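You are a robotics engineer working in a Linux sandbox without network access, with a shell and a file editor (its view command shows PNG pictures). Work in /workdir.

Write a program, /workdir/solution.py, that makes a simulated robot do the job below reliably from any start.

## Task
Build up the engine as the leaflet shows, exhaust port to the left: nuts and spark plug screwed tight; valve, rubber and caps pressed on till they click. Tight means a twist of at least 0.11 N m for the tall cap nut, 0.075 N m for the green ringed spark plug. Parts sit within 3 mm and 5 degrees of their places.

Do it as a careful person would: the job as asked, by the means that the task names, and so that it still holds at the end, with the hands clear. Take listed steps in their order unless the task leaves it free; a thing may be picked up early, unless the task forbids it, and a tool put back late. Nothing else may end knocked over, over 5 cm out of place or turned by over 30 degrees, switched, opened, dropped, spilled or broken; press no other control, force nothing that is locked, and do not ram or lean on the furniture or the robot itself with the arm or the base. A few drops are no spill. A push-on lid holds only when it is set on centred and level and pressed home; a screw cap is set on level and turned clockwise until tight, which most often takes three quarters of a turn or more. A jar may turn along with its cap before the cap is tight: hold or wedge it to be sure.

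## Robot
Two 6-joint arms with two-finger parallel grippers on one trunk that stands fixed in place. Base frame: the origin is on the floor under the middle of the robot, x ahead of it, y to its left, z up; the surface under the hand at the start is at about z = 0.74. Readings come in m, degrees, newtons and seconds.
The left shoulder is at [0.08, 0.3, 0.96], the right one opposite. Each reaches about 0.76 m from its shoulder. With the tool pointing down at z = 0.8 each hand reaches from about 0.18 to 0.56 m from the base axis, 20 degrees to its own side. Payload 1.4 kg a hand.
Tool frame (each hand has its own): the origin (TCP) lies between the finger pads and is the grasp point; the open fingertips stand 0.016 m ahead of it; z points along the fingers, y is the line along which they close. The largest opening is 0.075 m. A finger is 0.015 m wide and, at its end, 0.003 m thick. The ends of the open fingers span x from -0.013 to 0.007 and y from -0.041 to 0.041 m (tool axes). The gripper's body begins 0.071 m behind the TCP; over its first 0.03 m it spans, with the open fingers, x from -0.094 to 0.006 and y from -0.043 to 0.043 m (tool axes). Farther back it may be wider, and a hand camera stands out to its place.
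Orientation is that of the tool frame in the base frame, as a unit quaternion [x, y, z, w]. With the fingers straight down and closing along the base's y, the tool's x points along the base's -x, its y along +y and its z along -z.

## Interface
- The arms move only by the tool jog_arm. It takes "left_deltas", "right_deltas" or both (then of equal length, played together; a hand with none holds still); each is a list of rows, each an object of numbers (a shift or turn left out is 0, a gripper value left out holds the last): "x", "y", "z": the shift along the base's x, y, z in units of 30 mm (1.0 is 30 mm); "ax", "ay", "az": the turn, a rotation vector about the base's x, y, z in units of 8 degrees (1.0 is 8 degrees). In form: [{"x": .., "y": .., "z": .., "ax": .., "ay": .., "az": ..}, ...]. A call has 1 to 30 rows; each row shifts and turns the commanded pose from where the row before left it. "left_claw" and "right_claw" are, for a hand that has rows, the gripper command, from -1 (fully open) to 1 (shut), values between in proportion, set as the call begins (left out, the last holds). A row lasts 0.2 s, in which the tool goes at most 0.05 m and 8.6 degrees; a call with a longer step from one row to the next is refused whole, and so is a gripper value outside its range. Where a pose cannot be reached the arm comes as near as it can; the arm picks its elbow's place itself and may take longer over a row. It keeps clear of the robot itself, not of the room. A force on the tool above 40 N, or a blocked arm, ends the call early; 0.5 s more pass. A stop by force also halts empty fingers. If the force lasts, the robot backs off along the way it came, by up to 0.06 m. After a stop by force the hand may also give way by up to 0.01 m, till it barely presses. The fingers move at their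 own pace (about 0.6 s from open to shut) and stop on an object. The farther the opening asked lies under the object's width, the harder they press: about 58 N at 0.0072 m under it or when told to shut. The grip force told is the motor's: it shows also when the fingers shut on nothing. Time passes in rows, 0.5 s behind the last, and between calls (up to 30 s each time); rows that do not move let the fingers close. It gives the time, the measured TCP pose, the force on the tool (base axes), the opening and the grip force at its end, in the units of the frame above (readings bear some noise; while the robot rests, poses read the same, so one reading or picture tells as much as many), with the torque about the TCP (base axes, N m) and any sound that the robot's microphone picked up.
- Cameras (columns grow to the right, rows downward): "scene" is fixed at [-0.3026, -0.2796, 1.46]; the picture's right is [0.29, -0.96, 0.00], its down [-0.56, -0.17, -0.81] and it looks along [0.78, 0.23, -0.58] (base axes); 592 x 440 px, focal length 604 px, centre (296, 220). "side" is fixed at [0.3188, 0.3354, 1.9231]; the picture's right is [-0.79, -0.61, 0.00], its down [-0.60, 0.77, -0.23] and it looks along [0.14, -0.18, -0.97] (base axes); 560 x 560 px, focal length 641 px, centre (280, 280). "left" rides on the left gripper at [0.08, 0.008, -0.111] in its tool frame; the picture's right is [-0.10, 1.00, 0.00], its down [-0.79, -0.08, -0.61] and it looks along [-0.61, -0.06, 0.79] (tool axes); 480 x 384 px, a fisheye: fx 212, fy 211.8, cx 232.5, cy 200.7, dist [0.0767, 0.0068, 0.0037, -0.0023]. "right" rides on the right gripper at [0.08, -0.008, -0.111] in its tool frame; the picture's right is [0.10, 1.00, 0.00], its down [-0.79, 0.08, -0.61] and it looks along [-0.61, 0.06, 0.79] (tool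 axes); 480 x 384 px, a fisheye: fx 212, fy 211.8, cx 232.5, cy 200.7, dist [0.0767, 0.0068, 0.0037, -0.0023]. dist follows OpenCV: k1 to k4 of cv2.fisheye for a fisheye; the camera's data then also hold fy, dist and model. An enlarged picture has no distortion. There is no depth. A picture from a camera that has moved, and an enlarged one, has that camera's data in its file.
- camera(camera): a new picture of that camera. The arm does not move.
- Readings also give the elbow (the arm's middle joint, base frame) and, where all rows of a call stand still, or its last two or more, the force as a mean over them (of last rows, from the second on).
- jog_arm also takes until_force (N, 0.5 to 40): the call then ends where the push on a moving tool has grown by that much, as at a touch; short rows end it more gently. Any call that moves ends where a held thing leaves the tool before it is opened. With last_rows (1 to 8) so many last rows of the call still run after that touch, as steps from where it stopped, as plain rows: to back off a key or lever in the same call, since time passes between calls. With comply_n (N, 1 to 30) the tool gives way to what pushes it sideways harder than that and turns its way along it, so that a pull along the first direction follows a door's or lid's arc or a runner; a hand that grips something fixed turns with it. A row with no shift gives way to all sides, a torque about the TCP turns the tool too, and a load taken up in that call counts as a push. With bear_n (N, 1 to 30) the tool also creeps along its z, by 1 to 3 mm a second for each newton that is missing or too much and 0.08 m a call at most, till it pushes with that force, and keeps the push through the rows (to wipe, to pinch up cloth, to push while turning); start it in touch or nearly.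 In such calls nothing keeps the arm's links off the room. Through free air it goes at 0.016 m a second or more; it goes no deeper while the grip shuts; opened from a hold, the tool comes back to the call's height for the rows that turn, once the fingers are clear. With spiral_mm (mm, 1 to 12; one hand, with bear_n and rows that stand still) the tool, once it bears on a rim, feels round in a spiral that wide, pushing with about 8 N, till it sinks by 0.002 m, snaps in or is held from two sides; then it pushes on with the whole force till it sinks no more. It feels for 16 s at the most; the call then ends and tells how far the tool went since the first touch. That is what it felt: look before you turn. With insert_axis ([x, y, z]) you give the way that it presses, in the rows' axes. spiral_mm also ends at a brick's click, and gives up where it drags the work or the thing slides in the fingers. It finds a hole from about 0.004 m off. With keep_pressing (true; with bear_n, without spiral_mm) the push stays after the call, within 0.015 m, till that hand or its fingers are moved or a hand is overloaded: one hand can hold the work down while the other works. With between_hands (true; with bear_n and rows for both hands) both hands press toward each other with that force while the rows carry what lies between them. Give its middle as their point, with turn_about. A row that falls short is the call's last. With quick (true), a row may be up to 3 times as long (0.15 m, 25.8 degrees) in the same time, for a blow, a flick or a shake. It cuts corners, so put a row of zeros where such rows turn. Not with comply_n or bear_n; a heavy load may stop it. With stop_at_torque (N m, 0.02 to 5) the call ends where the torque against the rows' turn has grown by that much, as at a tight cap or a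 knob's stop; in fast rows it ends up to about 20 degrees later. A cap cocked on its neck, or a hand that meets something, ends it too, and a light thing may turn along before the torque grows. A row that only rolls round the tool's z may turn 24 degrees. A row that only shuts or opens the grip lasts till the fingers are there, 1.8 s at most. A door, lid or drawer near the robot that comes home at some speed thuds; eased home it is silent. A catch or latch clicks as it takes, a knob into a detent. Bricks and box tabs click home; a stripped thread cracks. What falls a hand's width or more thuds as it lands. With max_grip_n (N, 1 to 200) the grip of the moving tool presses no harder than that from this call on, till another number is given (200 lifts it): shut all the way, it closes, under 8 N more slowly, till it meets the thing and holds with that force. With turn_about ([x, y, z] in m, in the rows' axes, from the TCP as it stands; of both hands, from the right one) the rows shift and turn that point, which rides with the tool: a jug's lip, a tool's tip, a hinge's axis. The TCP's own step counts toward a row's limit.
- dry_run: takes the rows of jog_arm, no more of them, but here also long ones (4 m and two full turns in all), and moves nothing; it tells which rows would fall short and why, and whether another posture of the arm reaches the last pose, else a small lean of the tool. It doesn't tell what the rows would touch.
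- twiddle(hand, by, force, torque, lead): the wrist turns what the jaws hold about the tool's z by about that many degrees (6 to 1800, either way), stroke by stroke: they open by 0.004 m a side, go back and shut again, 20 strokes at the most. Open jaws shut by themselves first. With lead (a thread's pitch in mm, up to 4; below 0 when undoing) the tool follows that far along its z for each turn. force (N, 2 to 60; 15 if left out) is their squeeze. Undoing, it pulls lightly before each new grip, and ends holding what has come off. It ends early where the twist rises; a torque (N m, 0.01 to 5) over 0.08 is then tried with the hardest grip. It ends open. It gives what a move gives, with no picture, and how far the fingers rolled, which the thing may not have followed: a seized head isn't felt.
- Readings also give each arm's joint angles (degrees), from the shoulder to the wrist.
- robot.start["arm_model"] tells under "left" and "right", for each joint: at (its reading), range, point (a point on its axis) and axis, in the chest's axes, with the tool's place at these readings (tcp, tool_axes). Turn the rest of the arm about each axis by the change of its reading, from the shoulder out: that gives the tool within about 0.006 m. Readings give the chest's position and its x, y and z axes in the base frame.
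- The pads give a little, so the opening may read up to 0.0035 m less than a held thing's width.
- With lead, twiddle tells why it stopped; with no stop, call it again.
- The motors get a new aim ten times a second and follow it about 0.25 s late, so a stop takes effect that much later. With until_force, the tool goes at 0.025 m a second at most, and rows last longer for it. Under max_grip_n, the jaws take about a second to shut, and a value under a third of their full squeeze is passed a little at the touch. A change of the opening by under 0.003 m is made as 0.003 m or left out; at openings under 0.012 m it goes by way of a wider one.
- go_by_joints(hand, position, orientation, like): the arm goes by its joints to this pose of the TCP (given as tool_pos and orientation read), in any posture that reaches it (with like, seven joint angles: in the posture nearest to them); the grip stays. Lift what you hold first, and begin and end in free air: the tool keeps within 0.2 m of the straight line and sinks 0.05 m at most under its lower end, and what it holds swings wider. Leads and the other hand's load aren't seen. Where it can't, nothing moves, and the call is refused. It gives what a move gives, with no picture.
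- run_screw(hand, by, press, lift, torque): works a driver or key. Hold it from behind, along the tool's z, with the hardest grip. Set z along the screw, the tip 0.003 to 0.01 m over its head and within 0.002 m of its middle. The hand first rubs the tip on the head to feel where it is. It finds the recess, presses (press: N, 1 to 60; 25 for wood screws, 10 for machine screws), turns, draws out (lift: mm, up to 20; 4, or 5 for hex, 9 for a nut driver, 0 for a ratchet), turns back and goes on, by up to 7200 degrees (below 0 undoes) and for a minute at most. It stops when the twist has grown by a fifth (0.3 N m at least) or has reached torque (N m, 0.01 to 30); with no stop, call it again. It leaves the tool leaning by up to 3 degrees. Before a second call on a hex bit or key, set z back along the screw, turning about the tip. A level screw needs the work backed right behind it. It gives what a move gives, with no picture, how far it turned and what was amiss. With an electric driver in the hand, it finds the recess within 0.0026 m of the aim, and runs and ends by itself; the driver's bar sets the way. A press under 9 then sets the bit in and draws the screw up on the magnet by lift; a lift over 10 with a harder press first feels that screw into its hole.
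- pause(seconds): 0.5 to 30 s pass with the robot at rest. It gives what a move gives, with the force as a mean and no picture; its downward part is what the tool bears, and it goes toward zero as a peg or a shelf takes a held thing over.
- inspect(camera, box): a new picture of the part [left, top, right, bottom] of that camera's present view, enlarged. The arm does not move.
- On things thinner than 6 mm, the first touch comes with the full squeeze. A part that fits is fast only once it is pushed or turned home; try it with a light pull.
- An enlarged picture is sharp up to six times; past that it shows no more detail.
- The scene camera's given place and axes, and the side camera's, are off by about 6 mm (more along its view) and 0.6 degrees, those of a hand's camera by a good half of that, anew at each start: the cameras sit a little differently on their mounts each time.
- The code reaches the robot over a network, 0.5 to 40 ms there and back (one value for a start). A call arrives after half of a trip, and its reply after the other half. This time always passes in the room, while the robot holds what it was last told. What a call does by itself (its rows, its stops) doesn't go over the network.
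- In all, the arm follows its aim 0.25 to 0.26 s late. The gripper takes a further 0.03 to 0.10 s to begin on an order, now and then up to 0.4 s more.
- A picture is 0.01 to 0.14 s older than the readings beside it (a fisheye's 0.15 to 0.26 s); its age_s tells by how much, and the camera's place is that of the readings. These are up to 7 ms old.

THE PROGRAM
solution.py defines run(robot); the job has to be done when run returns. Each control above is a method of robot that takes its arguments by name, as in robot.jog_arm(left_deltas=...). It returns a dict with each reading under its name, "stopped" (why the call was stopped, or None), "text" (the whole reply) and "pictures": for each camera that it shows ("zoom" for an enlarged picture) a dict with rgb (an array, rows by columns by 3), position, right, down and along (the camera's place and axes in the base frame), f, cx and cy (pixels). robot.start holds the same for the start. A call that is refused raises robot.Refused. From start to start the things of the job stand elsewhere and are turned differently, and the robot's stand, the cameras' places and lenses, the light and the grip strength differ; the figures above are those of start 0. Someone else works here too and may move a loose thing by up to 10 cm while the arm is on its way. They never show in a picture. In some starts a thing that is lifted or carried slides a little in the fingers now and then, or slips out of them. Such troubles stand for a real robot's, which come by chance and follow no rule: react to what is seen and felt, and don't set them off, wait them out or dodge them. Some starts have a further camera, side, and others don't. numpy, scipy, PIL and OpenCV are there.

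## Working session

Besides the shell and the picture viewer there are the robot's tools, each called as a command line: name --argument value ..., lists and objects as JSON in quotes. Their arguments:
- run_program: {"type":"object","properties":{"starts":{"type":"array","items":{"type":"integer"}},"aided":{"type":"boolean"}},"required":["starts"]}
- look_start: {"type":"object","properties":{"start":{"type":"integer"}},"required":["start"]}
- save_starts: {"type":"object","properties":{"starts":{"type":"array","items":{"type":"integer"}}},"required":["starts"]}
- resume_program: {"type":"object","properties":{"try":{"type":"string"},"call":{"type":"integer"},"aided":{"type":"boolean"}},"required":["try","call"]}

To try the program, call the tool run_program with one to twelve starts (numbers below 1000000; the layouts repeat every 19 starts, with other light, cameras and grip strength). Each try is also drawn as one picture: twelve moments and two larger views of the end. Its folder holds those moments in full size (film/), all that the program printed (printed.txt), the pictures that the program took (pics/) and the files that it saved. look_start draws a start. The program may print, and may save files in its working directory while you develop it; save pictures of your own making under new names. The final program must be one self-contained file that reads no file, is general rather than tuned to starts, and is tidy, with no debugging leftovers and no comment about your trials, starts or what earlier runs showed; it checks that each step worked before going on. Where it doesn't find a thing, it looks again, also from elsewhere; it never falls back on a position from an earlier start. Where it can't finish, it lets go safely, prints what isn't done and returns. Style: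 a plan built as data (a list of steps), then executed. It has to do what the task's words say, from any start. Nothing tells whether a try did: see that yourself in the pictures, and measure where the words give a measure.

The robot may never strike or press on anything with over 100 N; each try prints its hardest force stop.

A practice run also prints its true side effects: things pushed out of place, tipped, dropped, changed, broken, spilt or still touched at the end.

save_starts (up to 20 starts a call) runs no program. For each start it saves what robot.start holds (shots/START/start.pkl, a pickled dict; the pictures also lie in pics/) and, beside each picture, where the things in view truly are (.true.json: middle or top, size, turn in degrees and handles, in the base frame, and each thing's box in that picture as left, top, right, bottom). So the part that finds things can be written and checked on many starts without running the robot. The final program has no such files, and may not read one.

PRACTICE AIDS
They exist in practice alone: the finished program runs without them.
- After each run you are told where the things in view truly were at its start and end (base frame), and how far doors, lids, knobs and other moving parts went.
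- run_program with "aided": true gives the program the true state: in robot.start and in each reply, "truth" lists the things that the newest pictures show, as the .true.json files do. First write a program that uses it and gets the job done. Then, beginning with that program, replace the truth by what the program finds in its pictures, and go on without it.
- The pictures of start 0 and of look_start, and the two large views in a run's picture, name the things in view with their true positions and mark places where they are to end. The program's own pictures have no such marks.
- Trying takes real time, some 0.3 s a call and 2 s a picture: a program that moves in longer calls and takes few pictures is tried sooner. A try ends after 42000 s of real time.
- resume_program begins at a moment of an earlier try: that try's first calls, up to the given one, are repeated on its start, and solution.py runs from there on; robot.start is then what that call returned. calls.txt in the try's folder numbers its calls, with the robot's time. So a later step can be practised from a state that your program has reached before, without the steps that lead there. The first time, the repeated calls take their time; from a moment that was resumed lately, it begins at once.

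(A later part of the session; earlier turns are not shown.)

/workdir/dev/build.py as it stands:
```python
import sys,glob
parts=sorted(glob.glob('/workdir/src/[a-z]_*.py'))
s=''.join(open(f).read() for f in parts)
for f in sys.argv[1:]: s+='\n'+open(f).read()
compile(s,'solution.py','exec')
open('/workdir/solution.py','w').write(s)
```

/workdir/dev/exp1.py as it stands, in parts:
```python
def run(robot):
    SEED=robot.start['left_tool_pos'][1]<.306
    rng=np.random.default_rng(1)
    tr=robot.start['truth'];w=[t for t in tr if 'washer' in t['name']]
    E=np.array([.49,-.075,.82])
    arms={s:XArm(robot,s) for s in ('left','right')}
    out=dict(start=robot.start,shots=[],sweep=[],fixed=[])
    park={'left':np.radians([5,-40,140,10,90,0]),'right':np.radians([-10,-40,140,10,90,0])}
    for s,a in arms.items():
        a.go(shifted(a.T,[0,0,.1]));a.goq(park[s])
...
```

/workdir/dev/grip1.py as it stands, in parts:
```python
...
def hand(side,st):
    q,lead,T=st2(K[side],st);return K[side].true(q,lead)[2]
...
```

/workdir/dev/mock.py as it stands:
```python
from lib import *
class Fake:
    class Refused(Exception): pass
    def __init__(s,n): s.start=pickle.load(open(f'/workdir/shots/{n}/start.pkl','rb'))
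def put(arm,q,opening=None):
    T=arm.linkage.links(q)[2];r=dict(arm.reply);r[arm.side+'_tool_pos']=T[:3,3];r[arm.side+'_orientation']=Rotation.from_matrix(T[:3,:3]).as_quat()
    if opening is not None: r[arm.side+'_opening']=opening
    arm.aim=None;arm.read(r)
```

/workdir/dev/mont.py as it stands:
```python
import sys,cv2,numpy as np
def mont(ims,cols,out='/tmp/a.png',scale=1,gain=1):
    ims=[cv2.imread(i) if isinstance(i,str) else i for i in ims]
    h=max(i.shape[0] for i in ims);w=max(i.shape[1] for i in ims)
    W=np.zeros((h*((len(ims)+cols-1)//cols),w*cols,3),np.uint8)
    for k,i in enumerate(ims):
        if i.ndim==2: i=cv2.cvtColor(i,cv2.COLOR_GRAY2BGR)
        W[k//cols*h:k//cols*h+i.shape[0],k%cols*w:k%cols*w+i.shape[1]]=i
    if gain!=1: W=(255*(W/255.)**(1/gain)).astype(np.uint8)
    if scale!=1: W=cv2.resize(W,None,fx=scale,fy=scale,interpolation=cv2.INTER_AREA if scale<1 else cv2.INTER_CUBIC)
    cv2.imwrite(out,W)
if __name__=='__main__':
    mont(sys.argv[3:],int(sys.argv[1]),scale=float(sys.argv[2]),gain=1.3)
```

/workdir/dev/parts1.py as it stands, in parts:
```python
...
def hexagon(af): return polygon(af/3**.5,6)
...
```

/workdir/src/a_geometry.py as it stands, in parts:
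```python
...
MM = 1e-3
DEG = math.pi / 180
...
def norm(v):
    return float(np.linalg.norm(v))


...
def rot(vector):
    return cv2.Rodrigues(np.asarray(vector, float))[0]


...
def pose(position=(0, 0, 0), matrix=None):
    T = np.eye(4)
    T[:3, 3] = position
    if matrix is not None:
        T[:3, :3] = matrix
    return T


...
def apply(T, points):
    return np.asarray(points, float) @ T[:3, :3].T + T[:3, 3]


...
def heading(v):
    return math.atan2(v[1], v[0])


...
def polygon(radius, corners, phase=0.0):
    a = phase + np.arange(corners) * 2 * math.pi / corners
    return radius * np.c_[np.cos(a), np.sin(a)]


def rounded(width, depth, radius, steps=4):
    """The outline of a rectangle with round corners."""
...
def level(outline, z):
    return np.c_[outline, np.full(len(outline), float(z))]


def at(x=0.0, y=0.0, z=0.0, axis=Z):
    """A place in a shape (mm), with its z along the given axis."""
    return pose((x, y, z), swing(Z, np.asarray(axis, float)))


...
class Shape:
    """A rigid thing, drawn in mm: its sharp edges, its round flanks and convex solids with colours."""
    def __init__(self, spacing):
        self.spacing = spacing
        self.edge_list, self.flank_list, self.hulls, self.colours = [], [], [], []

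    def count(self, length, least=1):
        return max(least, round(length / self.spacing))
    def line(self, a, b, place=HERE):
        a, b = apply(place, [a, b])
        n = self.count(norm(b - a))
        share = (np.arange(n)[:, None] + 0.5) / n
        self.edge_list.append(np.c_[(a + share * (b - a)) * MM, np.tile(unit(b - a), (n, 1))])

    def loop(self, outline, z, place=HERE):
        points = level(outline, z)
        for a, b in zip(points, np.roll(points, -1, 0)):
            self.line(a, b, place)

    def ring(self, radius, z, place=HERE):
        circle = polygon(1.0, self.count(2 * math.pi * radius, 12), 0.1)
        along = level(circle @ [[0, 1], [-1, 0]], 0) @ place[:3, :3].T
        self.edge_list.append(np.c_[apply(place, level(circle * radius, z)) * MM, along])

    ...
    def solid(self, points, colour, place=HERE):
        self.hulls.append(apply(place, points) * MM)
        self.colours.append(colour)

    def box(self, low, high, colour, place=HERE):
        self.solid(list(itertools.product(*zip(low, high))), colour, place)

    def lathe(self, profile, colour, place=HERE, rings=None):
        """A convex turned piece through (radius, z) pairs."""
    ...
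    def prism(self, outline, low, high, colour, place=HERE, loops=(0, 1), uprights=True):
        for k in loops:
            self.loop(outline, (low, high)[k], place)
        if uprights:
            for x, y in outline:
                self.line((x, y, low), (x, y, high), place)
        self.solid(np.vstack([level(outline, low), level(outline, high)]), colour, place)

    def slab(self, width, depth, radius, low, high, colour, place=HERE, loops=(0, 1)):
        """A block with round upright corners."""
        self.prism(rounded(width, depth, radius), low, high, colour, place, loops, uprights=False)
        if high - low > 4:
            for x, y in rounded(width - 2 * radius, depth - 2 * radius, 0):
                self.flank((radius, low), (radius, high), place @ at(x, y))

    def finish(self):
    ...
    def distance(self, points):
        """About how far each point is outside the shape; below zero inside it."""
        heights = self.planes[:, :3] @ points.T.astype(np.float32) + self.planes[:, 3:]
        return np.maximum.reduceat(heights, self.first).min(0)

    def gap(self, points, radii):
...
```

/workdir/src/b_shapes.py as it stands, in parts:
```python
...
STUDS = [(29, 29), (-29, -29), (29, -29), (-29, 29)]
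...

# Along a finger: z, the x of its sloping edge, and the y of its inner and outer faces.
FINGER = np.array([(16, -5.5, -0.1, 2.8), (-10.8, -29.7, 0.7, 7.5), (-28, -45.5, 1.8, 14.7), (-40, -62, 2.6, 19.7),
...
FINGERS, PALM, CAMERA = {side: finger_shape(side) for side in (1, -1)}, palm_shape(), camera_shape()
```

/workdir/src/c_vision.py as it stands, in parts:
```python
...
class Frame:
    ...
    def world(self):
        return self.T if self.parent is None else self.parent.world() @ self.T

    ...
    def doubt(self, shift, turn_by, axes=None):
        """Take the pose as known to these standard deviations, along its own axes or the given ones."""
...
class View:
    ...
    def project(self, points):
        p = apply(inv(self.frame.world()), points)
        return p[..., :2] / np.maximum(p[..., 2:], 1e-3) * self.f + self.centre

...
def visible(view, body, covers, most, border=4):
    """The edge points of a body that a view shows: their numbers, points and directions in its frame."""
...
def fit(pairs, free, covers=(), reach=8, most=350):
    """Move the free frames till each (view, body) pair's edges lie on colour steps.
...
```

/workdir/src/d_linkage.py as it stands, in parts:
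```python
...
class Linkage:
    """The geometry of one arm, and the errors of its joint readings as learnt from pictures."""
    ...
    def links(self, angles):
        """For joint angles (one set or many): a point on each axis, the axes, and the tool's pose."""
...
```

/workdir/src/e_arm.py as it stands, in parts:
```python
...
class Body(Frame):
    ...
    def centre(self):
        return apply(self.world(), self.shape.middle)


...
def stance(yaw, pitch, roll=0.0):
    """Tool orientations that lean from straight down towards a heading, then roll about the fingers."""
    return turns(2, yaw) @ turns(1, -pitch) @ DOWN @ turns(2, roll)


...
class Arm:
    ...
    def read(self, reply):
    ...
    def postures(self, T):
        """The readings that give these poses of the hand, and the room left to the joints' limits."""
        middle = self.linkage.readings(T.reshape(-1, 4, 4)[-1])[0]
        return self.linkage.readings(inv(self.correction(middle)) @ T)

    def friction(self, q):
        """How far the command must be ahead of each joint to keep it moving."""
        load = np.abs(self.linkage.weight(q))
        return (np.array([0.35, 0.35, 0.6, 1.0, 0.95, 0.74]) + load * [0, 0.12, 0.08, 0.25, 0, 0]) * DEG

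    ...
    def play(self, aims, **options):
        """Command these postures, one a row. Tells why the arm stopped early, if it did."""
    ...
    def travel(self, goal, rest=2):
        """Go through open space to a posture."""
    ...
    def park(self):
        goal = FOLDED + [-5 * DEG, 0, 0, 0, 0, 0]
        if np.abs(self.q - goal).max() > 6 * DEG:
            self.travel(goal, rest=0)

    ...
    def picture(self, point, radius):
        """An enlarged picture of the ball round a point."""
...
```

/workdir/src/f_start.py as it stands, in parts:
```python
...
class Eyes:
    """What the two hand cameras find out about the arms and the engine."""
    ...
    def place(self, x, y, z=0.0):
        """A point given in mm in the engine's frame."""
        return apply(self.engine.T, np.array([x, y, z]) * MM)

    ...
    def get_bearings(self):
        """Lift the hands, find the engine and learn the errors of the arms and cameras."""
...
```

View /tmp/a.png

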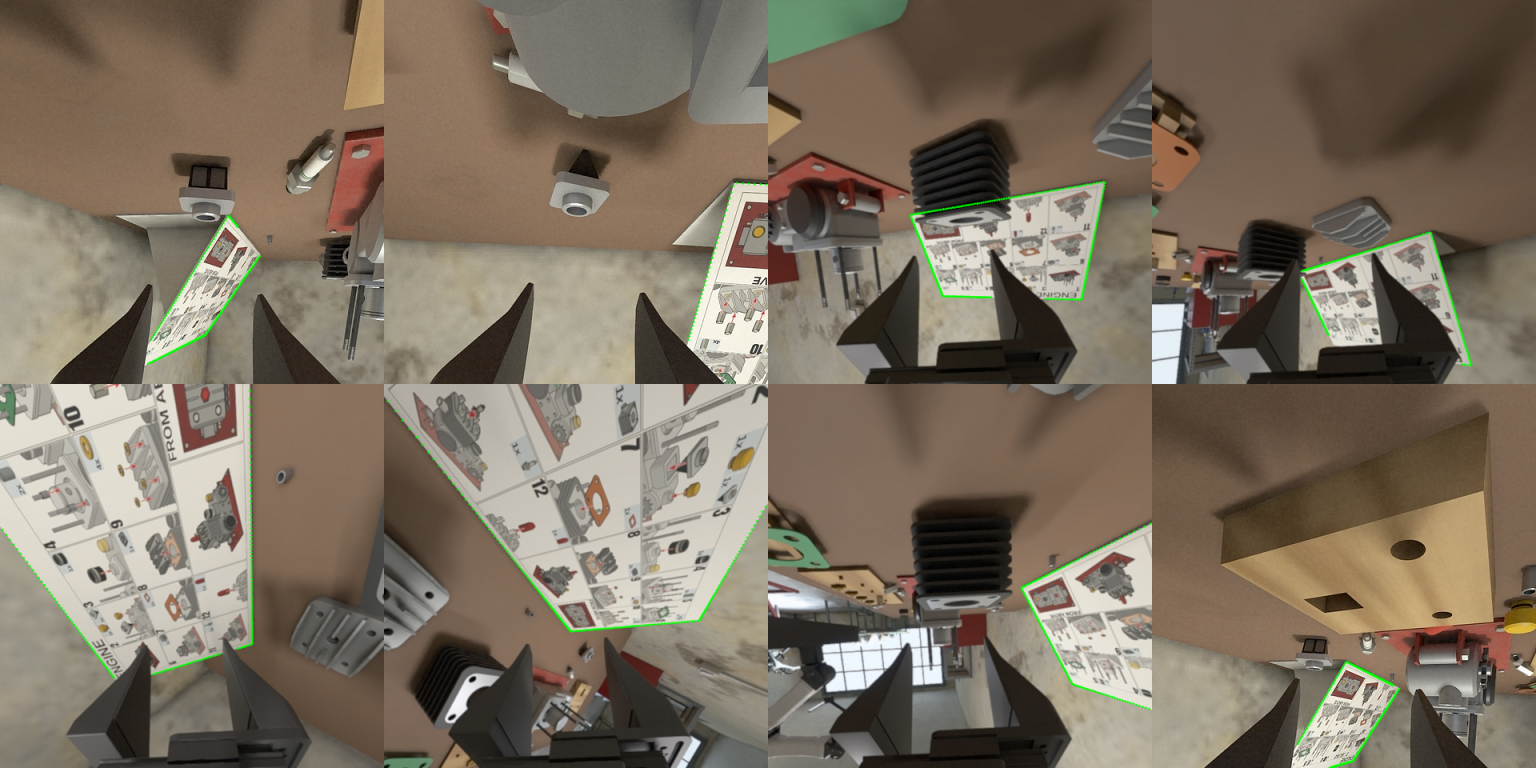

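```bash
cd /workdir; python3 - <<'EOF'
s=open('src/a_geometry.py').read()
s=s.replace("> 2.37:","> 2.2:")
s=s.replace("""self.hulls, self.colours = [], [], [], []
""","""self.hulls, self.colours = [], [], [], []
        self.bore = 0.0
""")
s=s.replace("""        return np.maximum.reduceat(heights, self.first).min(0)
""","""        outside = np.maximum.reduceat(heights, self.first).min(0)
        return np.maximum(outside, self.bore * MM - np.hypot(*points[:, :2].T)) if self.bore else outside
""")
open('src/a_geometry.py','w').write(s)
s=open('src/b_shapes.py').read()
new='''def hexagon(across):
    return polygon(across / math.sqrt(3), 6)


def oil_cap_shape():
    s = Shape(1.0)
    s.lathe([(6.8, 0), (8, 1.2), (8, 10.2)], "yellow")
    s.ring(8.05, 6.3)
    s.ring(8.05, 3.7)
    s.lathe([(13, 10.2), (13, 22.2), (11, 24.2)], "yellow")
    return s.finish()


def valve_shape():
    s = Shape(1.5)
    tip, neck = level(rounded(4, 32, 0), 0), level(rounded(26, 34, 0), 22)
    s.solid(np.vstack([tip, neck, neck + 4 * Z]), "black")
    s.loop(tip[:, :2], 0)
    for low, high in zip(tip, neck):
        s.line(low, high)
    s.slab(44, 48, 6, 26, 34, "grey")
    s.lathe([(13, 34), (13, 43), (12, 44)], "grey")
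    s.ring(8.9, 44)
    return s.finish()


def rubber_shape():
    s = Shape(1.2)
    s.lathe([(18, 0), (18, 29), (17, 30)], "black")
    s.lathe([(18.35, 18), (18.35, 25.2)], "grey")
    s.ring(13.3, 30)
    s.ring(14, 0)
    return s.finish()


def dowel_shape():
    s = Shape(0.8)
    s.lathe([(4.5, 0), (5, 0.5), (5, 15.5), (4.5, 16)], "grey", rings=(1, 2))
    s.ring(3.6, 0)
    s.ring(3.6, 16)
    return s.finish()


def gasket_shape(width, bore, hole, colour):
    s = Shape(2.0)
    s.slab(width, width, 12, 0, 1.5, colour)
    for z in (0, 1.5):
        s.ring(bore, z)
        for x, y in STUDS:
            s.ring(hole, z, at(x, y))
    s.bore = bore
    return s.finish()


def barrel_shape():
    s = Shape(2.5)
    s.lathe([(25.5, 0), (25.5, 10)], "black", rings=(0,))
    for z in np.linspace(10, 71, 7):
        s.slab(94, 94, 12, z, z + 3, "black")
    s.slab(76, 76, 12, 10, 73, "black", loops=())
    s.prism(rounded(76, 76, 12), 73, 74.1, "grey", loops=(1,), uprights=False)
    s.ring(21.2, 74.1)
    for x, y in STUDS:
        s.ring(5.25, 74.1, at(x, y))
    s.lathe([(15, 38), (15, 68)], "grey", at(0, 0, 38, -X), rings=(1,))
    s.ring(11.4, 68, at(0, 0, 38, -X))
    s.bore = 21.2
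    return s.finish()


def head_shape():
    s = Shape(2.0)
    s.slab(94, 94, 12, 0, 12, "grey")
    s.ring(7.6, 12)
    for x, y in STUDS:
        s.ring(4.4, 12, at(x, y))
    sideways = pose(matrix=np.c_[Y, Z, X])
    for side in (1, -1):
        for x, end, top in ((15.1, 46, 14.7), (43, 40, 12.9)):
            outline = np.array([(-end, 12), (end, 12), (end, 18.7), (top, 32), (-top, 32), (-end, 18.7)])
            s.prism(outline, side * x - 1.5, side * x + 1.5, "grey", sideways)
        s.prism(np.array([(17, 12), (46, 12), (46, 18.7), (17, 30.6)]) * [side, 1], -1.5, 1.5, "grey", sideways)
    return s.finish()


def washer_shape():
    s = Shape(0.8)
    s.lathe([(8, 0), (8, 2.5)], "yellow")
    s.ring(3.9, 0)
    s.ring(3.9, 2.5)
    return s.finish()


def nut_shape():
    s = Shape(0.8)
    s.prism(hexagon(13), 0, 24.8, "grey")
    s.solid(np.vstack([level(hexagon(13), 24.8), level(hexagon(11), 26)]), "grey")
    s.loop(hexagon(11), 26)
    s.ring(4.4, 0)
    return s.finish()


def plug_shape():
    s = Shape(1.0)
    s.lathe([(5.5, 0), (6.8, 1), (6.8, 12)], "black", rings=(0, 2))
    s.lathe([(10, 12), (10, 20)], "grey")
    s.prism(hexagon(20.6), 20, 29.2, "grey")
    s.lathe([(6, 29.2), (6, 60.4), (5, 61.9)], "grey")
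    s.lathe([(3, 61.9), (3, 69.3)], "grey")
    for z in (33.9, 35, 36.4, 37.5):
        s.ring(6.05, z)
    return s.finish()


def plug_cap_shape():
    s = Shape(1.0)
    s.lathe([(10.5, 0), (10.5, 36), (7, 46)], "red", rings=(0, 2))
    s.ring(7.8, 0)
    return s.finish()


WASHER_RIBS = [(x, -27) for x in (-75, -25, 25, 75)]
PEGS = [(x, 15) for x in (-75, -25, 25, 75)] + [(-120, 0), (120, 0)]


def board_shape():
    s = Shape(2.5)
    s.prism(rounded(279.5, 99.5, 0), 0, 8, "wood")
    for x, y in PEGS:
        s.lathe([(3, 8), (3, 14)], "wood", at(x, y))
    for x, y in WASHER_RIBS:
        s.prism(rounded(6, 24, 0), 8, 15, "wood", at(x, y))
    return s.finish()


def rack_shape():
    s = Shape(2.5)
    s.prism(rounded(220, 60, 0), 0, 4, "wood")
    for y in (-18, 18):
        s.prism(rounded(220, 8, 0), 4, 14, "wood", at(0, y))
    return s.finish()


def block_shape():
    s = Shape(3.0)
    s.prism(rounded(140, 140, 0), 0, 28, "wood")
    s.loop(rounded(27.8, 35.8, 0), 28, at(0, 35))
    s.ring(7.45, 28, at(-45, -35))
    s.ring(8.45, 28, at(45, -35))
    return s.finish()


def leaflet_shape():
    s = Shape(6.0)
    face = pose((0, 0, 6.5), rot(X * 60 * DEG)) @ at(0, 150)
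    s.prism(rounded(420, 300, 0), -3, 0, "paper", face, loops=(1,), uprights=False)
    s.box((-210, 0, 0), (210, 170, 5), "paper")
    return s.finish()


# Along a finger:'''
s=s.replace("# Along a finger:",new,1)
open('src/b_shapes.py','w').write(s)
EOF
cat > dev/harness.py <<'EOF'
import pickle,time,traceback,glob,os,sys
np.set_printoptions(precision=2,suppress=True,linewidth=170)
class Counted:
    def __init__(s,robot): s.robot=robot;s.start=robot.start;s.Refused=robot.Refused;s.n=0;s.last=robot.start;s.log=[]
    def __getattr__(s,k):
        f=getattr(s.robot,k)
        def call(**a):
            s.n+=1;r=f(**a)
            if 't' in r: s.last=r
            with open('replies.txt','a') as o: o.write(f"{s.n} {k} {({x:(len(y) if x.endswith('deltas') else y) for x,y in a.items()})} stopped={r.get('stopped')} | "+' / '.join(l for l in r['text'].split('\n') if not l.startswith(('left_','right_','chest')))+'\n')
            return r
        return call
def _named():
    g={k:v for k,v in globals().items() if isinstance(v,(type,Shape)) or callable(v) and getattr(v,'__module__',None)==__name__ or type(v).__name__=='Kind'}
    for k,v in list(g.items()):
        if type(v).__name__=='Kind': g[k+'.shape']=v.shape
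    g.update({f'F{k}':v for k,v in FINGERS.items()})
    return g
def checkpoint(state,label=''):
    names={id(v):k for k,v in _named().items()};names[id(ROBOT)]='ROBOT'
    class P(pickle.Pickler):
        def persistent_id(s,o): return names.get(id(o))
    r=ROBOT.last
    with open(f"ck_{r['t']:.1f}_{ROBOT.n}.pkl",'wb') as f:
        pickle.dump((np.r_[r['left_tool_pos'],r['right_tool_pos']],ROBOT.n),f);P(f).dump(state)
    print(f"CK call {ROBOT.n} t {r['t']:.0f} cpu {time.process_time():.0f} {label}")
def load_ck(path,robot=None):
    names=_named();names['ROBOT']=robot
    class U(pickle.Unpickler):
        def persistent_load(s,k): return names[k]
    with open(path,'rb') as f:
        n=pickle.load(f)[1];return U(f).load(),n
def restore():
    r=ROBOT.start
    if r['t']==0: return None
    here=np.r_[r['left_tool_pos'],r['right_tool_pos']]
    files=[f for dt in (0,.1,-.1) for f in sorted(glob.glob(f"/workdir/runs/*/ck_{r['t']+dt:.1f}_*.pkl"),reverse=True)]
    best=min(files,key=lambda f:round(norm(pickle.load(open(f,'rb'))[0]-here),4))
    state,ROBOT.n=load_ck(best,ROBOT);print('resumed',best);return state
def pack(view,**kw):
    a=view.arm
    return dict(rgb=cv2.imencode('.png',view.rgb)[1],f=view.f,cx=view.centre[0]+.5,cy=view.centre[1]+.5,hand=view.frame.parent.T.copy(),mount=view.frame.T.copy(),
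        side=a.side,opening=a.opening,q=a.q.copy(),oq=a.other.q.copy(),ohand=a.other.hand.T.copy(),oopening=a.other.opening,**kw)
def show(view,bodies,name='',covers=()):
    im=(255*(view.rgb[...,::-1]/255.)**(1/1.3)).astype(np.uint8).copy()
    for k,b in enumerate(bodies):
        n,p,a=visible(view,b,covers,250,border=0)
        for u,v in view.project(apply(b.world(),p)): cv2.circle(im,(int(round(u*4)),int(round(v*4))),3,[(0,255,0),(255,255,0),(255,0,255),(0,255,255)][k%4],-1,cv2.LINE_AA,2)
    cv2.putText(im,f'{ROBOT.n} {name}',(4,14),0,.5,(0,255,255),1);cv2.imwrite(f'v{ROBOT.n:04d}_{len(glob.glob(f"v{ROBOT.n:04d}*"))}.jpg',im)
def run(robot):
    global ROBOT
    ROBOT=Counted(robot);out=sys.stdout;sys.stdout=open('log.txt','w',buffering=1)
    try: script(ROBOT,restore())
    except Exception: traceback.print_exc(file=sys.stdout)
    sys.stdout.close();sys.stdout=out;print(''.join(open('log.txt').readlines()[-3:])[-400:])
EOF
cat > dev/exp8.py <<'EOF'
def script(robot,e):
    if e is None:
        e=Eyes(robot);e.get_bearings();checkpoint(e,'bearings')
    e.room.bodies=[e.engine]
    arm=e.arms[1];arm.other.park();log=[]
    tgt=e.place(29,-29,184+35);out=heading(tgt-arm.linkage.foot)
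    def rec(tag): log.append((tag,arm.q.copy(),arm.aim.copy(),np.r_[arm.reply['right_ft_force'],arm.reply['right_ft_torque']]))
    def see(tag):
        v=arm.picture(e.place(0,0,150),.06);m=arm.hand.T.copy();arm.hand.doubt(.003,.01)
        r=fit([(v,e.engine)],[arm.hand],reach=16);r=fit([(v,e.engine)],[arm.hand])
        print(tag,'q-goal',(arm.q-goal)/DEG,'model',(m[:3,3]-T[:3,3])*1000,'seen',(arm.hand.T[:3,3]-T[:3,3])*1000,'sd',np.sqrt(np.diag(arm.hand.spread))[:3]*1000,'%.2f'%r[0][0]);return v
    for pitch in (25,65):
        T=pose(tgt,stance(out,pitch*DEG));goal=arm.postures(T)[0];arm.travel(goal);rec('travel')
        f=arm.friction(goal);sg=np.array([1,1,-1,1,1,1.])
        aim=goal+sg*f
        for k in range(14):
            back=aim-sg*(2*f+1.0*DEG)
            arm.play([back,back,back,aim,aim,aim] if k<7 else [back,back,back]+[aim-sg*d*DEG for d in (.8,.55,.35,.2,.08,0,0)]);rec('ilc')
            v=see(f'{pitch} ilc{k}')
            if k%7>1: aim=aim-.8*(arm.q-goal)
        show(v,[e.engine])
        arm.play([arm.q]*3);rec('relax');see('relax')
        q0=arm.q.copy()
        for j in (3,4):
            for d in (1.0,1.1,1.2,1.3,1.4,1.5,1.6,1.7,1.8):
                a=q0.copy();a[j]+=d*DEG;arm.play([a]*2);rec('ramp');print('ramp',j,d,(arm.q-q0)/DEG)
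            arm.play([arm.q]*2);q0=arm.q.copy()
    pickle.dump((log,arm.linkage.errors),open('data.pkl','wb'))
EOF
cd dev; python3 build.py harness.py exp8.py; python3 -c "
from lib import *
for k in 'oil_cap valve rubber dowel barrel head washer nut plug plug_cap board rack block leaflet'.split():
    s=globals()[k+'_shape']();print(k,len(s.edges),len(s.flanks),len(s.planes),len(s.skin))"
```

```text
oil_cap 478 21 68 184
valve 551 26 66 174
rubber 612 30 52 216
dowel 134 19 50 56
barrel 2368 116 234 652
head 1416 24 66 398
washer 188 3 18 68
nut 377 0 16 132
plug 699 57 112 210
plug_cap 159 46 34 68
board 1004 12 138 272
rack 1216 0 18 392
block 488 0 6 167
leaflet 240 0 12 92
```

run_program --starts '[9]'

```text
start 9: the program ran to its end; ended at 159 s after 145 calls; force stops 0; side effects: none; picture: runs/017_start9/film.png
truly, at the start (base frame, m): base gasket middle [0.32, 0.125, 0.755], turned -105.0 degrees; copper head gasket middle [0.351, 0.241, 0.755], turned -105.0 degrees; finned barrel middle [0.511, 0.103, 0.777], turned 93.0 degrees; cylinder head middle [0.511, 0.3, 0.756], turned -16.0 degrees; hollow dowel middle [0.662, 0.052, 0.748], turned -68.0 degrees; hollow dowel middle [0.408, -0.37, 0.748], turned -119.0 degrees; thick washer middle [0.308, -0.025, 0.756], turned -90.0 degrees; thick washer middle [0.308, -0.075, 0.756], turned -90.0 degrees; thick washer middle [0.308, -0.125, 0.756], turned -90.0 degrees; thick washer middle [0.308, -0.175, 0.756], turned -90.0 degrees; tall cap nut middle [0.392, -0.057, 0.752], turned 65.0 degrees; tall cap nut middle [0.405, -0.104, 0.747], turned -170.0 degrees; tall cap nut middle [0.35, -0.125, 0.761], turned -90.0 degrees; tall cap nut middle [0.293, -0.274, 0.747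], turned -171.0 degrees; green ringed spark plug middle [0.586, -0.253, 0.75], turned -114.0 degrees; plug cap middle [0.474, -0.322, 0.75], turned -133.0 degrees
truly, at the end (base frame, m): base gasket middle [0.32, 0.125, 0.755], turned -105.0 degrees; copper head gasket middle [0.351, 0.241, 0.755], turned -105.0 degrees; finned barrel middle [0.511, 0.103, 0.777], turned 93.0 degrees; cylinder head middle [0.511, 0.3, 0.756], turned -16.0 degrees; hollow dowel middle [0.662, 0.052, 0.748], turned -68.0 degrees; hollow dowel middle [0.408, -0.37, 0.748], turned -119.0 degrees; thick washer middle [0.308, -0.025, 0.756], turned -90.0 degrees; thick washer middle [0.308, -0.075, 0.756], turned -90.0 degrees; thick washer middle [0.308, -0.125, 0.756], turned -90.0 degrees; thick washer middle [0.308, -0.175, 0.756], turned -90.0 degrees; tall cap nut middle [0.392, -0.057, 0.752], turned 65.0 degrees; tall cap nut middle [0.405, -0.104, 0.747], turned -170.0 degrees; tall cap nut middle [0.35, -0.125, 0.761], turned -90.0 degrees; tall cap nut middle [0.293, -0.274, 0.747], turned -171.0 degrees; green ringed spark plug middle [0.586, -0.253, 0.75], turned -114.0 degrees; plug cap middle [0.474, -0.322, 0.75], turned -133.0 degrees
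ramp 4 1.6 [-0.18 -0.06  0.07  0.07 -0.06 -0.12]
ramp 4 1.7 [-0.11 -0.05  0.1  -0.05  0.5   0.01]
ramp 4 1.8 [-0.12 -0.06  0.11 -0.05  0.48 -0.  ]
```

```bash
cd /workdir; cat runs/017_start9/log.txt
```

```text
CK call 43 t 50 cpu 3 bearings
25 ilc0 q-goal [-0.02  0.    0.32  0.   -0.1  -0.05] model [-0.91 -1.48 -1.24] seen [-0.74 -1.84 -0.89] sd [0.21 0.12 0.22] 0.96
25 ilc1 q-goal [-0.03 -0.19  0.9  -0.5   0.02 -0.11] model [-1.14 -2.1  -2.45] seen [-0.91 -2.29 -2.24] sd [0.2  0.12 0.21] 0.97
25 ilc2 q-goal [-0.08 -0.09  0.71 -0.22 -0.21  0.15] model [-1.6  -1.84 -2.42] seen [-1.26 -2.01 -2.14] sd [0.2  0.12 0.21] 0.97
25 ilc3 q-goal [-0.01 -0.01  0.15 -0.16  0.01 -0.35] model [ 0.61 -1.47 -0.08] seen [ 0.93 -1.65  0.63] sd [0.21 0.12 0.22] 0.95
25 ilc4 q-goal [-0.19  0.28 -0.69  0.36 -0.17  0.01] model [ 2.18 -1.46  1.93] seen [ 2.24 -1.56  2.32] sd [0.22 0.13 0.22] 0.95
25 ilc5 q-goal [0.18 0.04 0.2  0.26 0.29 0.06] model [-1.58 -1.31 -1.14] seen [-1.55 -1.47 -0.62] sd [0.21 0.12 0.22] 0.94
25 ilc6 q-goal [ 0.21 -0.33  0.6  -0.5   0.24  0.19] model [-0.65  0.02  0.18] seen [-0.16 -0.63  0.64] sd [0.21 0.12 0.22] 0.96
25 ilc7 q-goal [-0.07  0.23 -0.29  0.12 -0.17  0.  ] model [ 1.09 -0.74  0.33] seen [ 1.7  -1.37  0.88] sd [0.22 0.12 0.22] 0.95
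25 ilc8 q-goal [-0.25 -0.06 -0.24 -0.02 -0.3  -0.17] model [ 1.93 -1.82  2.31] seen [ 1.91 -2.18  2.51] sd [0.22 0.12 0.22] 0.97
25 ilc9 q-goal [-0.22  0.1  -0.23  0.19 -0.18  0.11] model [ 1.04 -2.09  0.85] seen [ 1.27 -2.22  1.4 ] sd [0.21 0.12 0.22] 0.97
25 ilc10 q-goal [-0.12 -0.39  0.34 -0.23 -0.18 -0.29] model [ 0.22 -1.94  1.8 ] seen [ 0.57 -2.18  1.93] sd [0.21 0.12 0.22] 0.95
25 ilc11 q-goal [ 0.02  0.12 -0.02  0.09 -0.09 -0.15] model [ 0.07 -1.04 -0.36] seen [ 0.5  -1.29 -0.3 ] sd [0.21 0.12 0.22] 0.97
25 ilc12 q-goal [ 0.05 -0.28  0.32 -0.27  0.17  0.05] model [ 0.23 -1.31  1.09] seen [ 0.67 -1.38  1.33] sd [0.21 0.12 0.22] 0.97
25 ilc13 q-goal [ 0.12  0.51 -0.71  0.67  0.18  0.14] model [ 0.45 -0.49 -0.04] seen [ 1.08 -0.35  0.45] sd [0.21 0.12 0.22] 0.96
relax q-goal [ 0.01  0.36 -0.58  0.56  0.02 -0.04] model [ 0.23 -0.37  0.17] seen [ 0.73 -0.7   0.12] sd [0.22 0.12 0.22] 0.97
ramp 3 1.0 [-0.06  0.12 -0.25  0.25  0.11  0.14]
ramp 3 1.1 [-0.05  0.1  -0.23  0.25  0.09  0.04]
ramp 3 1.2 [-0.05  0.11 -0.2   0.22  0.09  0.04]
ramp 3 1.3 [-0.12  0.04 -0.1   0.16 -0.02  0.11]
ramp 3 1.4 [-0.11  0.02 -0.05  0.13 -0.02  0.12]
ramp 3 1.5 [-0.01  0.07 -0.03  0.45  0.05  0.12]
ramp 3 1.6 [-0.11 -0.02  0.06  0.43  0.03  0.14]
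ramp 3 1.7 [-0.07  0.03 -0.01  0.57  0.    0.07]
ramp 3 1.8 [-0.08 -0.    0.04  0.55 -0.    0.06]
ramp 4 1.0 [ 0.02  0.    0.04 -0.02  0.12 -0.  ]
ramp 4 1.1 [-0.    0.09 -0.11  0.04  0.11 -0.03]
ramp 4 1.2 [-0.08  0.08 -0.1   0.04  0.08 -0.09]
ramp 4 1.3 [-0.06  0.09 -0.11  0.04  0.08 -0.08]
ramp 4 1.4 [-0.13  0.01  0.02 -0.01  0.05 -0.15]
ramp 4 1.5 [-0.09 -0.05  0.13 -0.13  0.33 -0.06]
ramp 4 1.6 [-0.09 -0.07  0.16 -0.14  0.34 -0.05]
ramp 4 1.7 [-0.14 -0.06  0.17 -0.14  0.35  0.04]
ramp 4 1.8 [-0.09 -0.02  0.11 -0.09  0.56 -0.1 ]
65 ilc0 q-goal [-0.16 -0.4   0.9  -0.09 -0.01 -0.33] model [-2.61 -4.04 -2.78] seen [-2.73 -3.89 -3.18] sd [0.15 0.12 0.23] 0.98
65 ilc1 q-goal [-0.24 -0.4   0.83 -0.09 -0.16 -0.06] model [-2.3  -3.97 -2.28] seen [-2.3  -3.72 -2.65] sd [0.15 0.12 0.23] 0.99
65 ilc2 q-goal [-0.26 -0.37  0.73  0.03 -0.05 -0.28] model [-1.9  -4.48 -2.18] seen [-1.69 -4.42 -2.57] sd [0.15 0.12 0.23] 0.98
65 ilc3 q-goal [-0.08 -0.14  0.52 -0.26 -0.29  0.16] model [-1.34 -1.62 -1.4 ] seen [-1.23 -1.41 -1.72] sd [0.14 0.12 0.23] 0.99
65 ilc4 q-goal [ 0.04  0.16 -0.16 -0.05  0.07 -0.12] model [ 1.19 -0.85  0.65] seen [ 1.29 -0.86  0.04] sd [0.14 0.12 0.23] 0.98
65 ilc5 q-goal [ 0.03 -0.01 -0.04  0.1   0.14  0.25] model [ 0.37 -1.22  0.56] seen [ 0.47 -1.24  0.13] sd [0.14 0.12 0.23] 0.99
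65 ilc6 q-goal [-0.02  0.05 -0.05 -0.06 -0.19 -0.44] model [ 0.77 -1.04  0.74] seen [ 0.78 -1.01  0.27] sd [0.14 0.12 0.23] 0.99
65 ilc7 q-goal [-0.12  0.05 -0.03  0.09 -0.05  0.36] model [ 0.57 -1.75  0.08] seen [ 0.66 -1.91 -0.46] sd [0.14 0.12 0.23] 0.99
65 ilc8 q-goal [-0.02 -0.19  0.18  0.03  0.    0.3 ] model [-0.43 -1.51  0.46] seen [-0.15 -1.68 -0.05] sd [0.14 0.12 0.23] 0.98
65 ilc9 q-goal [ 0.15 -0.27  0.29 -0.07  0.43  0.32] model [-0.75 -1.42  0.55] seen [-0.22 -1.53  0.4 ] sd [0.14 0.12 0.23] 0.99
65 ilc10 q-goal [ 0.14  0.11 -0.5   0.65  0.3   0.02] model [ 0.88 -0.51  1.03] seen [ 1.14 -0.65  0.96] sd [0.14 0.12 0.23] 0.99
65 ilc11 q-goal [-0.06 -0.13  0.36 -0.47 -0.05 -0.04] model [ 0.02 -1.59  0.46] seen [-0.06 -1.64  0.1 ] sd [0.14 0.12 0.23] 0.98
65 ilc12 q-goal [-0.17  0.01  0.07 -0.08 -0.33 -0.07] model [ 0.45 -1.61  0.17] seen [ 0.33 -1.81  0.45] sd [0.14 0.12 0.23] 0.99
65 ilc13 q-goal [ 0.09 -0.07 -0.16  0.32  0.17  0.03] model [ 0.24 -0.94  1.04] seen [ 0.41 -0.99  0.65] sd [0.14 0.12 0.23] 0.99
relax q-goal [-0.08 -0.18 -0.06  0.18  0.02 -0.07] model [ 0.37 -1.37  1.28] seen [ 0.59 -1.15  0.68] sd [0.14 0.12 0.23] 0.98
ramp 3 1.0 [-0.09 -0.01 -0.08  0.24 -0.09 -0.  ]
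ramp 3 1.1 [-0.04 -0.02 -0.05  0.22 -0.04  0.02]
ramp 3 1.2 [-0.02 -0.01 -0.02  0.19 -0.02  0.03]
ramp 3 1.3 [-0.01 -0.02  0.01  0.17 -0.01  0.03]
ramp 3 1.4 [-0.14 -0.04  0.03  0.17 -0.14 -0.02]
ramp 3 1.5 [-0.09 -0.01 -0.05  1.05 -0.05  0.09]
ramp 3 1.6 [-0.07 -0.02  0.04  0.91 -0.05  0.08]
ramp 3 1.7 [-0.09 -0.03  0.04  0.91 -0.06  0.07]
ramp 3 1.8 [-0.12 -0.05  0.03  1.13 -0.06 -0.06]
ramp 4 1.0 [-0.04  0.02 -0.06  0.12  0.08 -0.05]
ramp 4 1.1 [-0.04  0.02 -0.06  0.12  0.08 -0.05]
ramp 4 1.2 [-0.12 -0.02 -0.    0.1  -0.   -0.09]
ramp 4 1.3 [-0.14 -0.02  0.01  0.1  -0.02 -0.1 ]
ramp 4 1.4 [-0.15 -0.05  0.03  0.1  -0.02 -0.1 ]
ramp 4 1.5 [-0.15 -0.04  0.05  0.07 -0.02 -0.1 ]
ramp 4 1.6 [-0.18 -0.06  0.07  0.07 -0.06 -0.12]
ramp 4 1.7 [-0.11 -0.05  0.1  -0.05  0.5   0.01]
ramp 4 1.8 [-0.12 -0.06  0.11 -0.05  0.48 -0.  ]
```

```bash
cd /workdir/dev; export OMP_NUM_THREADS=1 OPENBLAS_NUM_THREADS=1; ls ../runs/017_start9/ ../runs/017_start9/pics | head -30 | tr '\n' ' '; tail -3 ../runs/017_start9/replies.txt | cut -c1-400; cat > t10.py <<'EOF'
from lib import *
from mock import *
log,err=pickle.load(open('../runs/017_start9/data.pkl','rb'))
L=Linkage(Fake(9).start,'right');A=[];B=[]
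for tag,q,aim,ft in log:
    p,ax,T=L.links(q);J=np.c_[np.cross(ax,T[:3,3]-p),ax]
    A.append(aim-q);B.append(J@ft)
A=np.array(A);B=np.array(B)
for j in range(6):
    c=np.linalg.lstsq(np.c_[A[:,j],np.ones(len(A))],B[:,j],rcond=None)[0];print(j,c,np.std(B[:,j]-c[0]*A[:,j]),np.std(A[:,j])/DEG)
f=sorted(glob.glob('../runs/017_start9/pics/*zoom*.png'))
im=[cv2.imread(f[k]) for k in (-1,-17)]
mont(im,2,scale=1.9,gain=1.3)
EOF
python3 t10.py
```

```text
../runs/017_start9/: calls.txt ck_50.0_43.pkl data.pkl film film.png log.txt pics printed.txt replies.txt solution.py v0072_0.jpg v0123_0.jpg  ../runs/017_start9/pics: 000_left.json 000_left.png 000_right.json 000_right.png 000_scene.json 000_scene.png 000_side.json 000_side.png 003_zoom.json 003_zoom.png 005_zoom.json 005_zoom.png 010_zoom.json 010_zoom.png 012_zoom.json 143 jog_arm {'right_deltas': 2} stopped=None | t: 157.2 / right joints allow a turn about the tool's z of: [120.0, -110.0]
144 jog_arm {'right_deltas': 2} stopped=None | t: 158.2 / right joints allow a turn about the tool's z of: [120.0, -110.0]
145 jog_arm {'right_deltas': 2} stopped=None | t: 159.1 / right joints allow a turn about the tool's z of: [120.0, -110.0]
0 [-56.74   0.17] 0.2545321298941175 0.21759259827169752
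1 [32.11 -0.09] 0.43427675632460133 0.8565244130091355
2 [-99.03  -0.66] 0.666741514905074 0.963429346135742
3 [53.28 -0.37] 0.9550514815581891 0.7442280174859387
4 [-0.15 -0.01] 0.11795781495756688 0.572896985880751
5 [-6.92  0.01] 0.0387987110283852 0.42552385347059934
```

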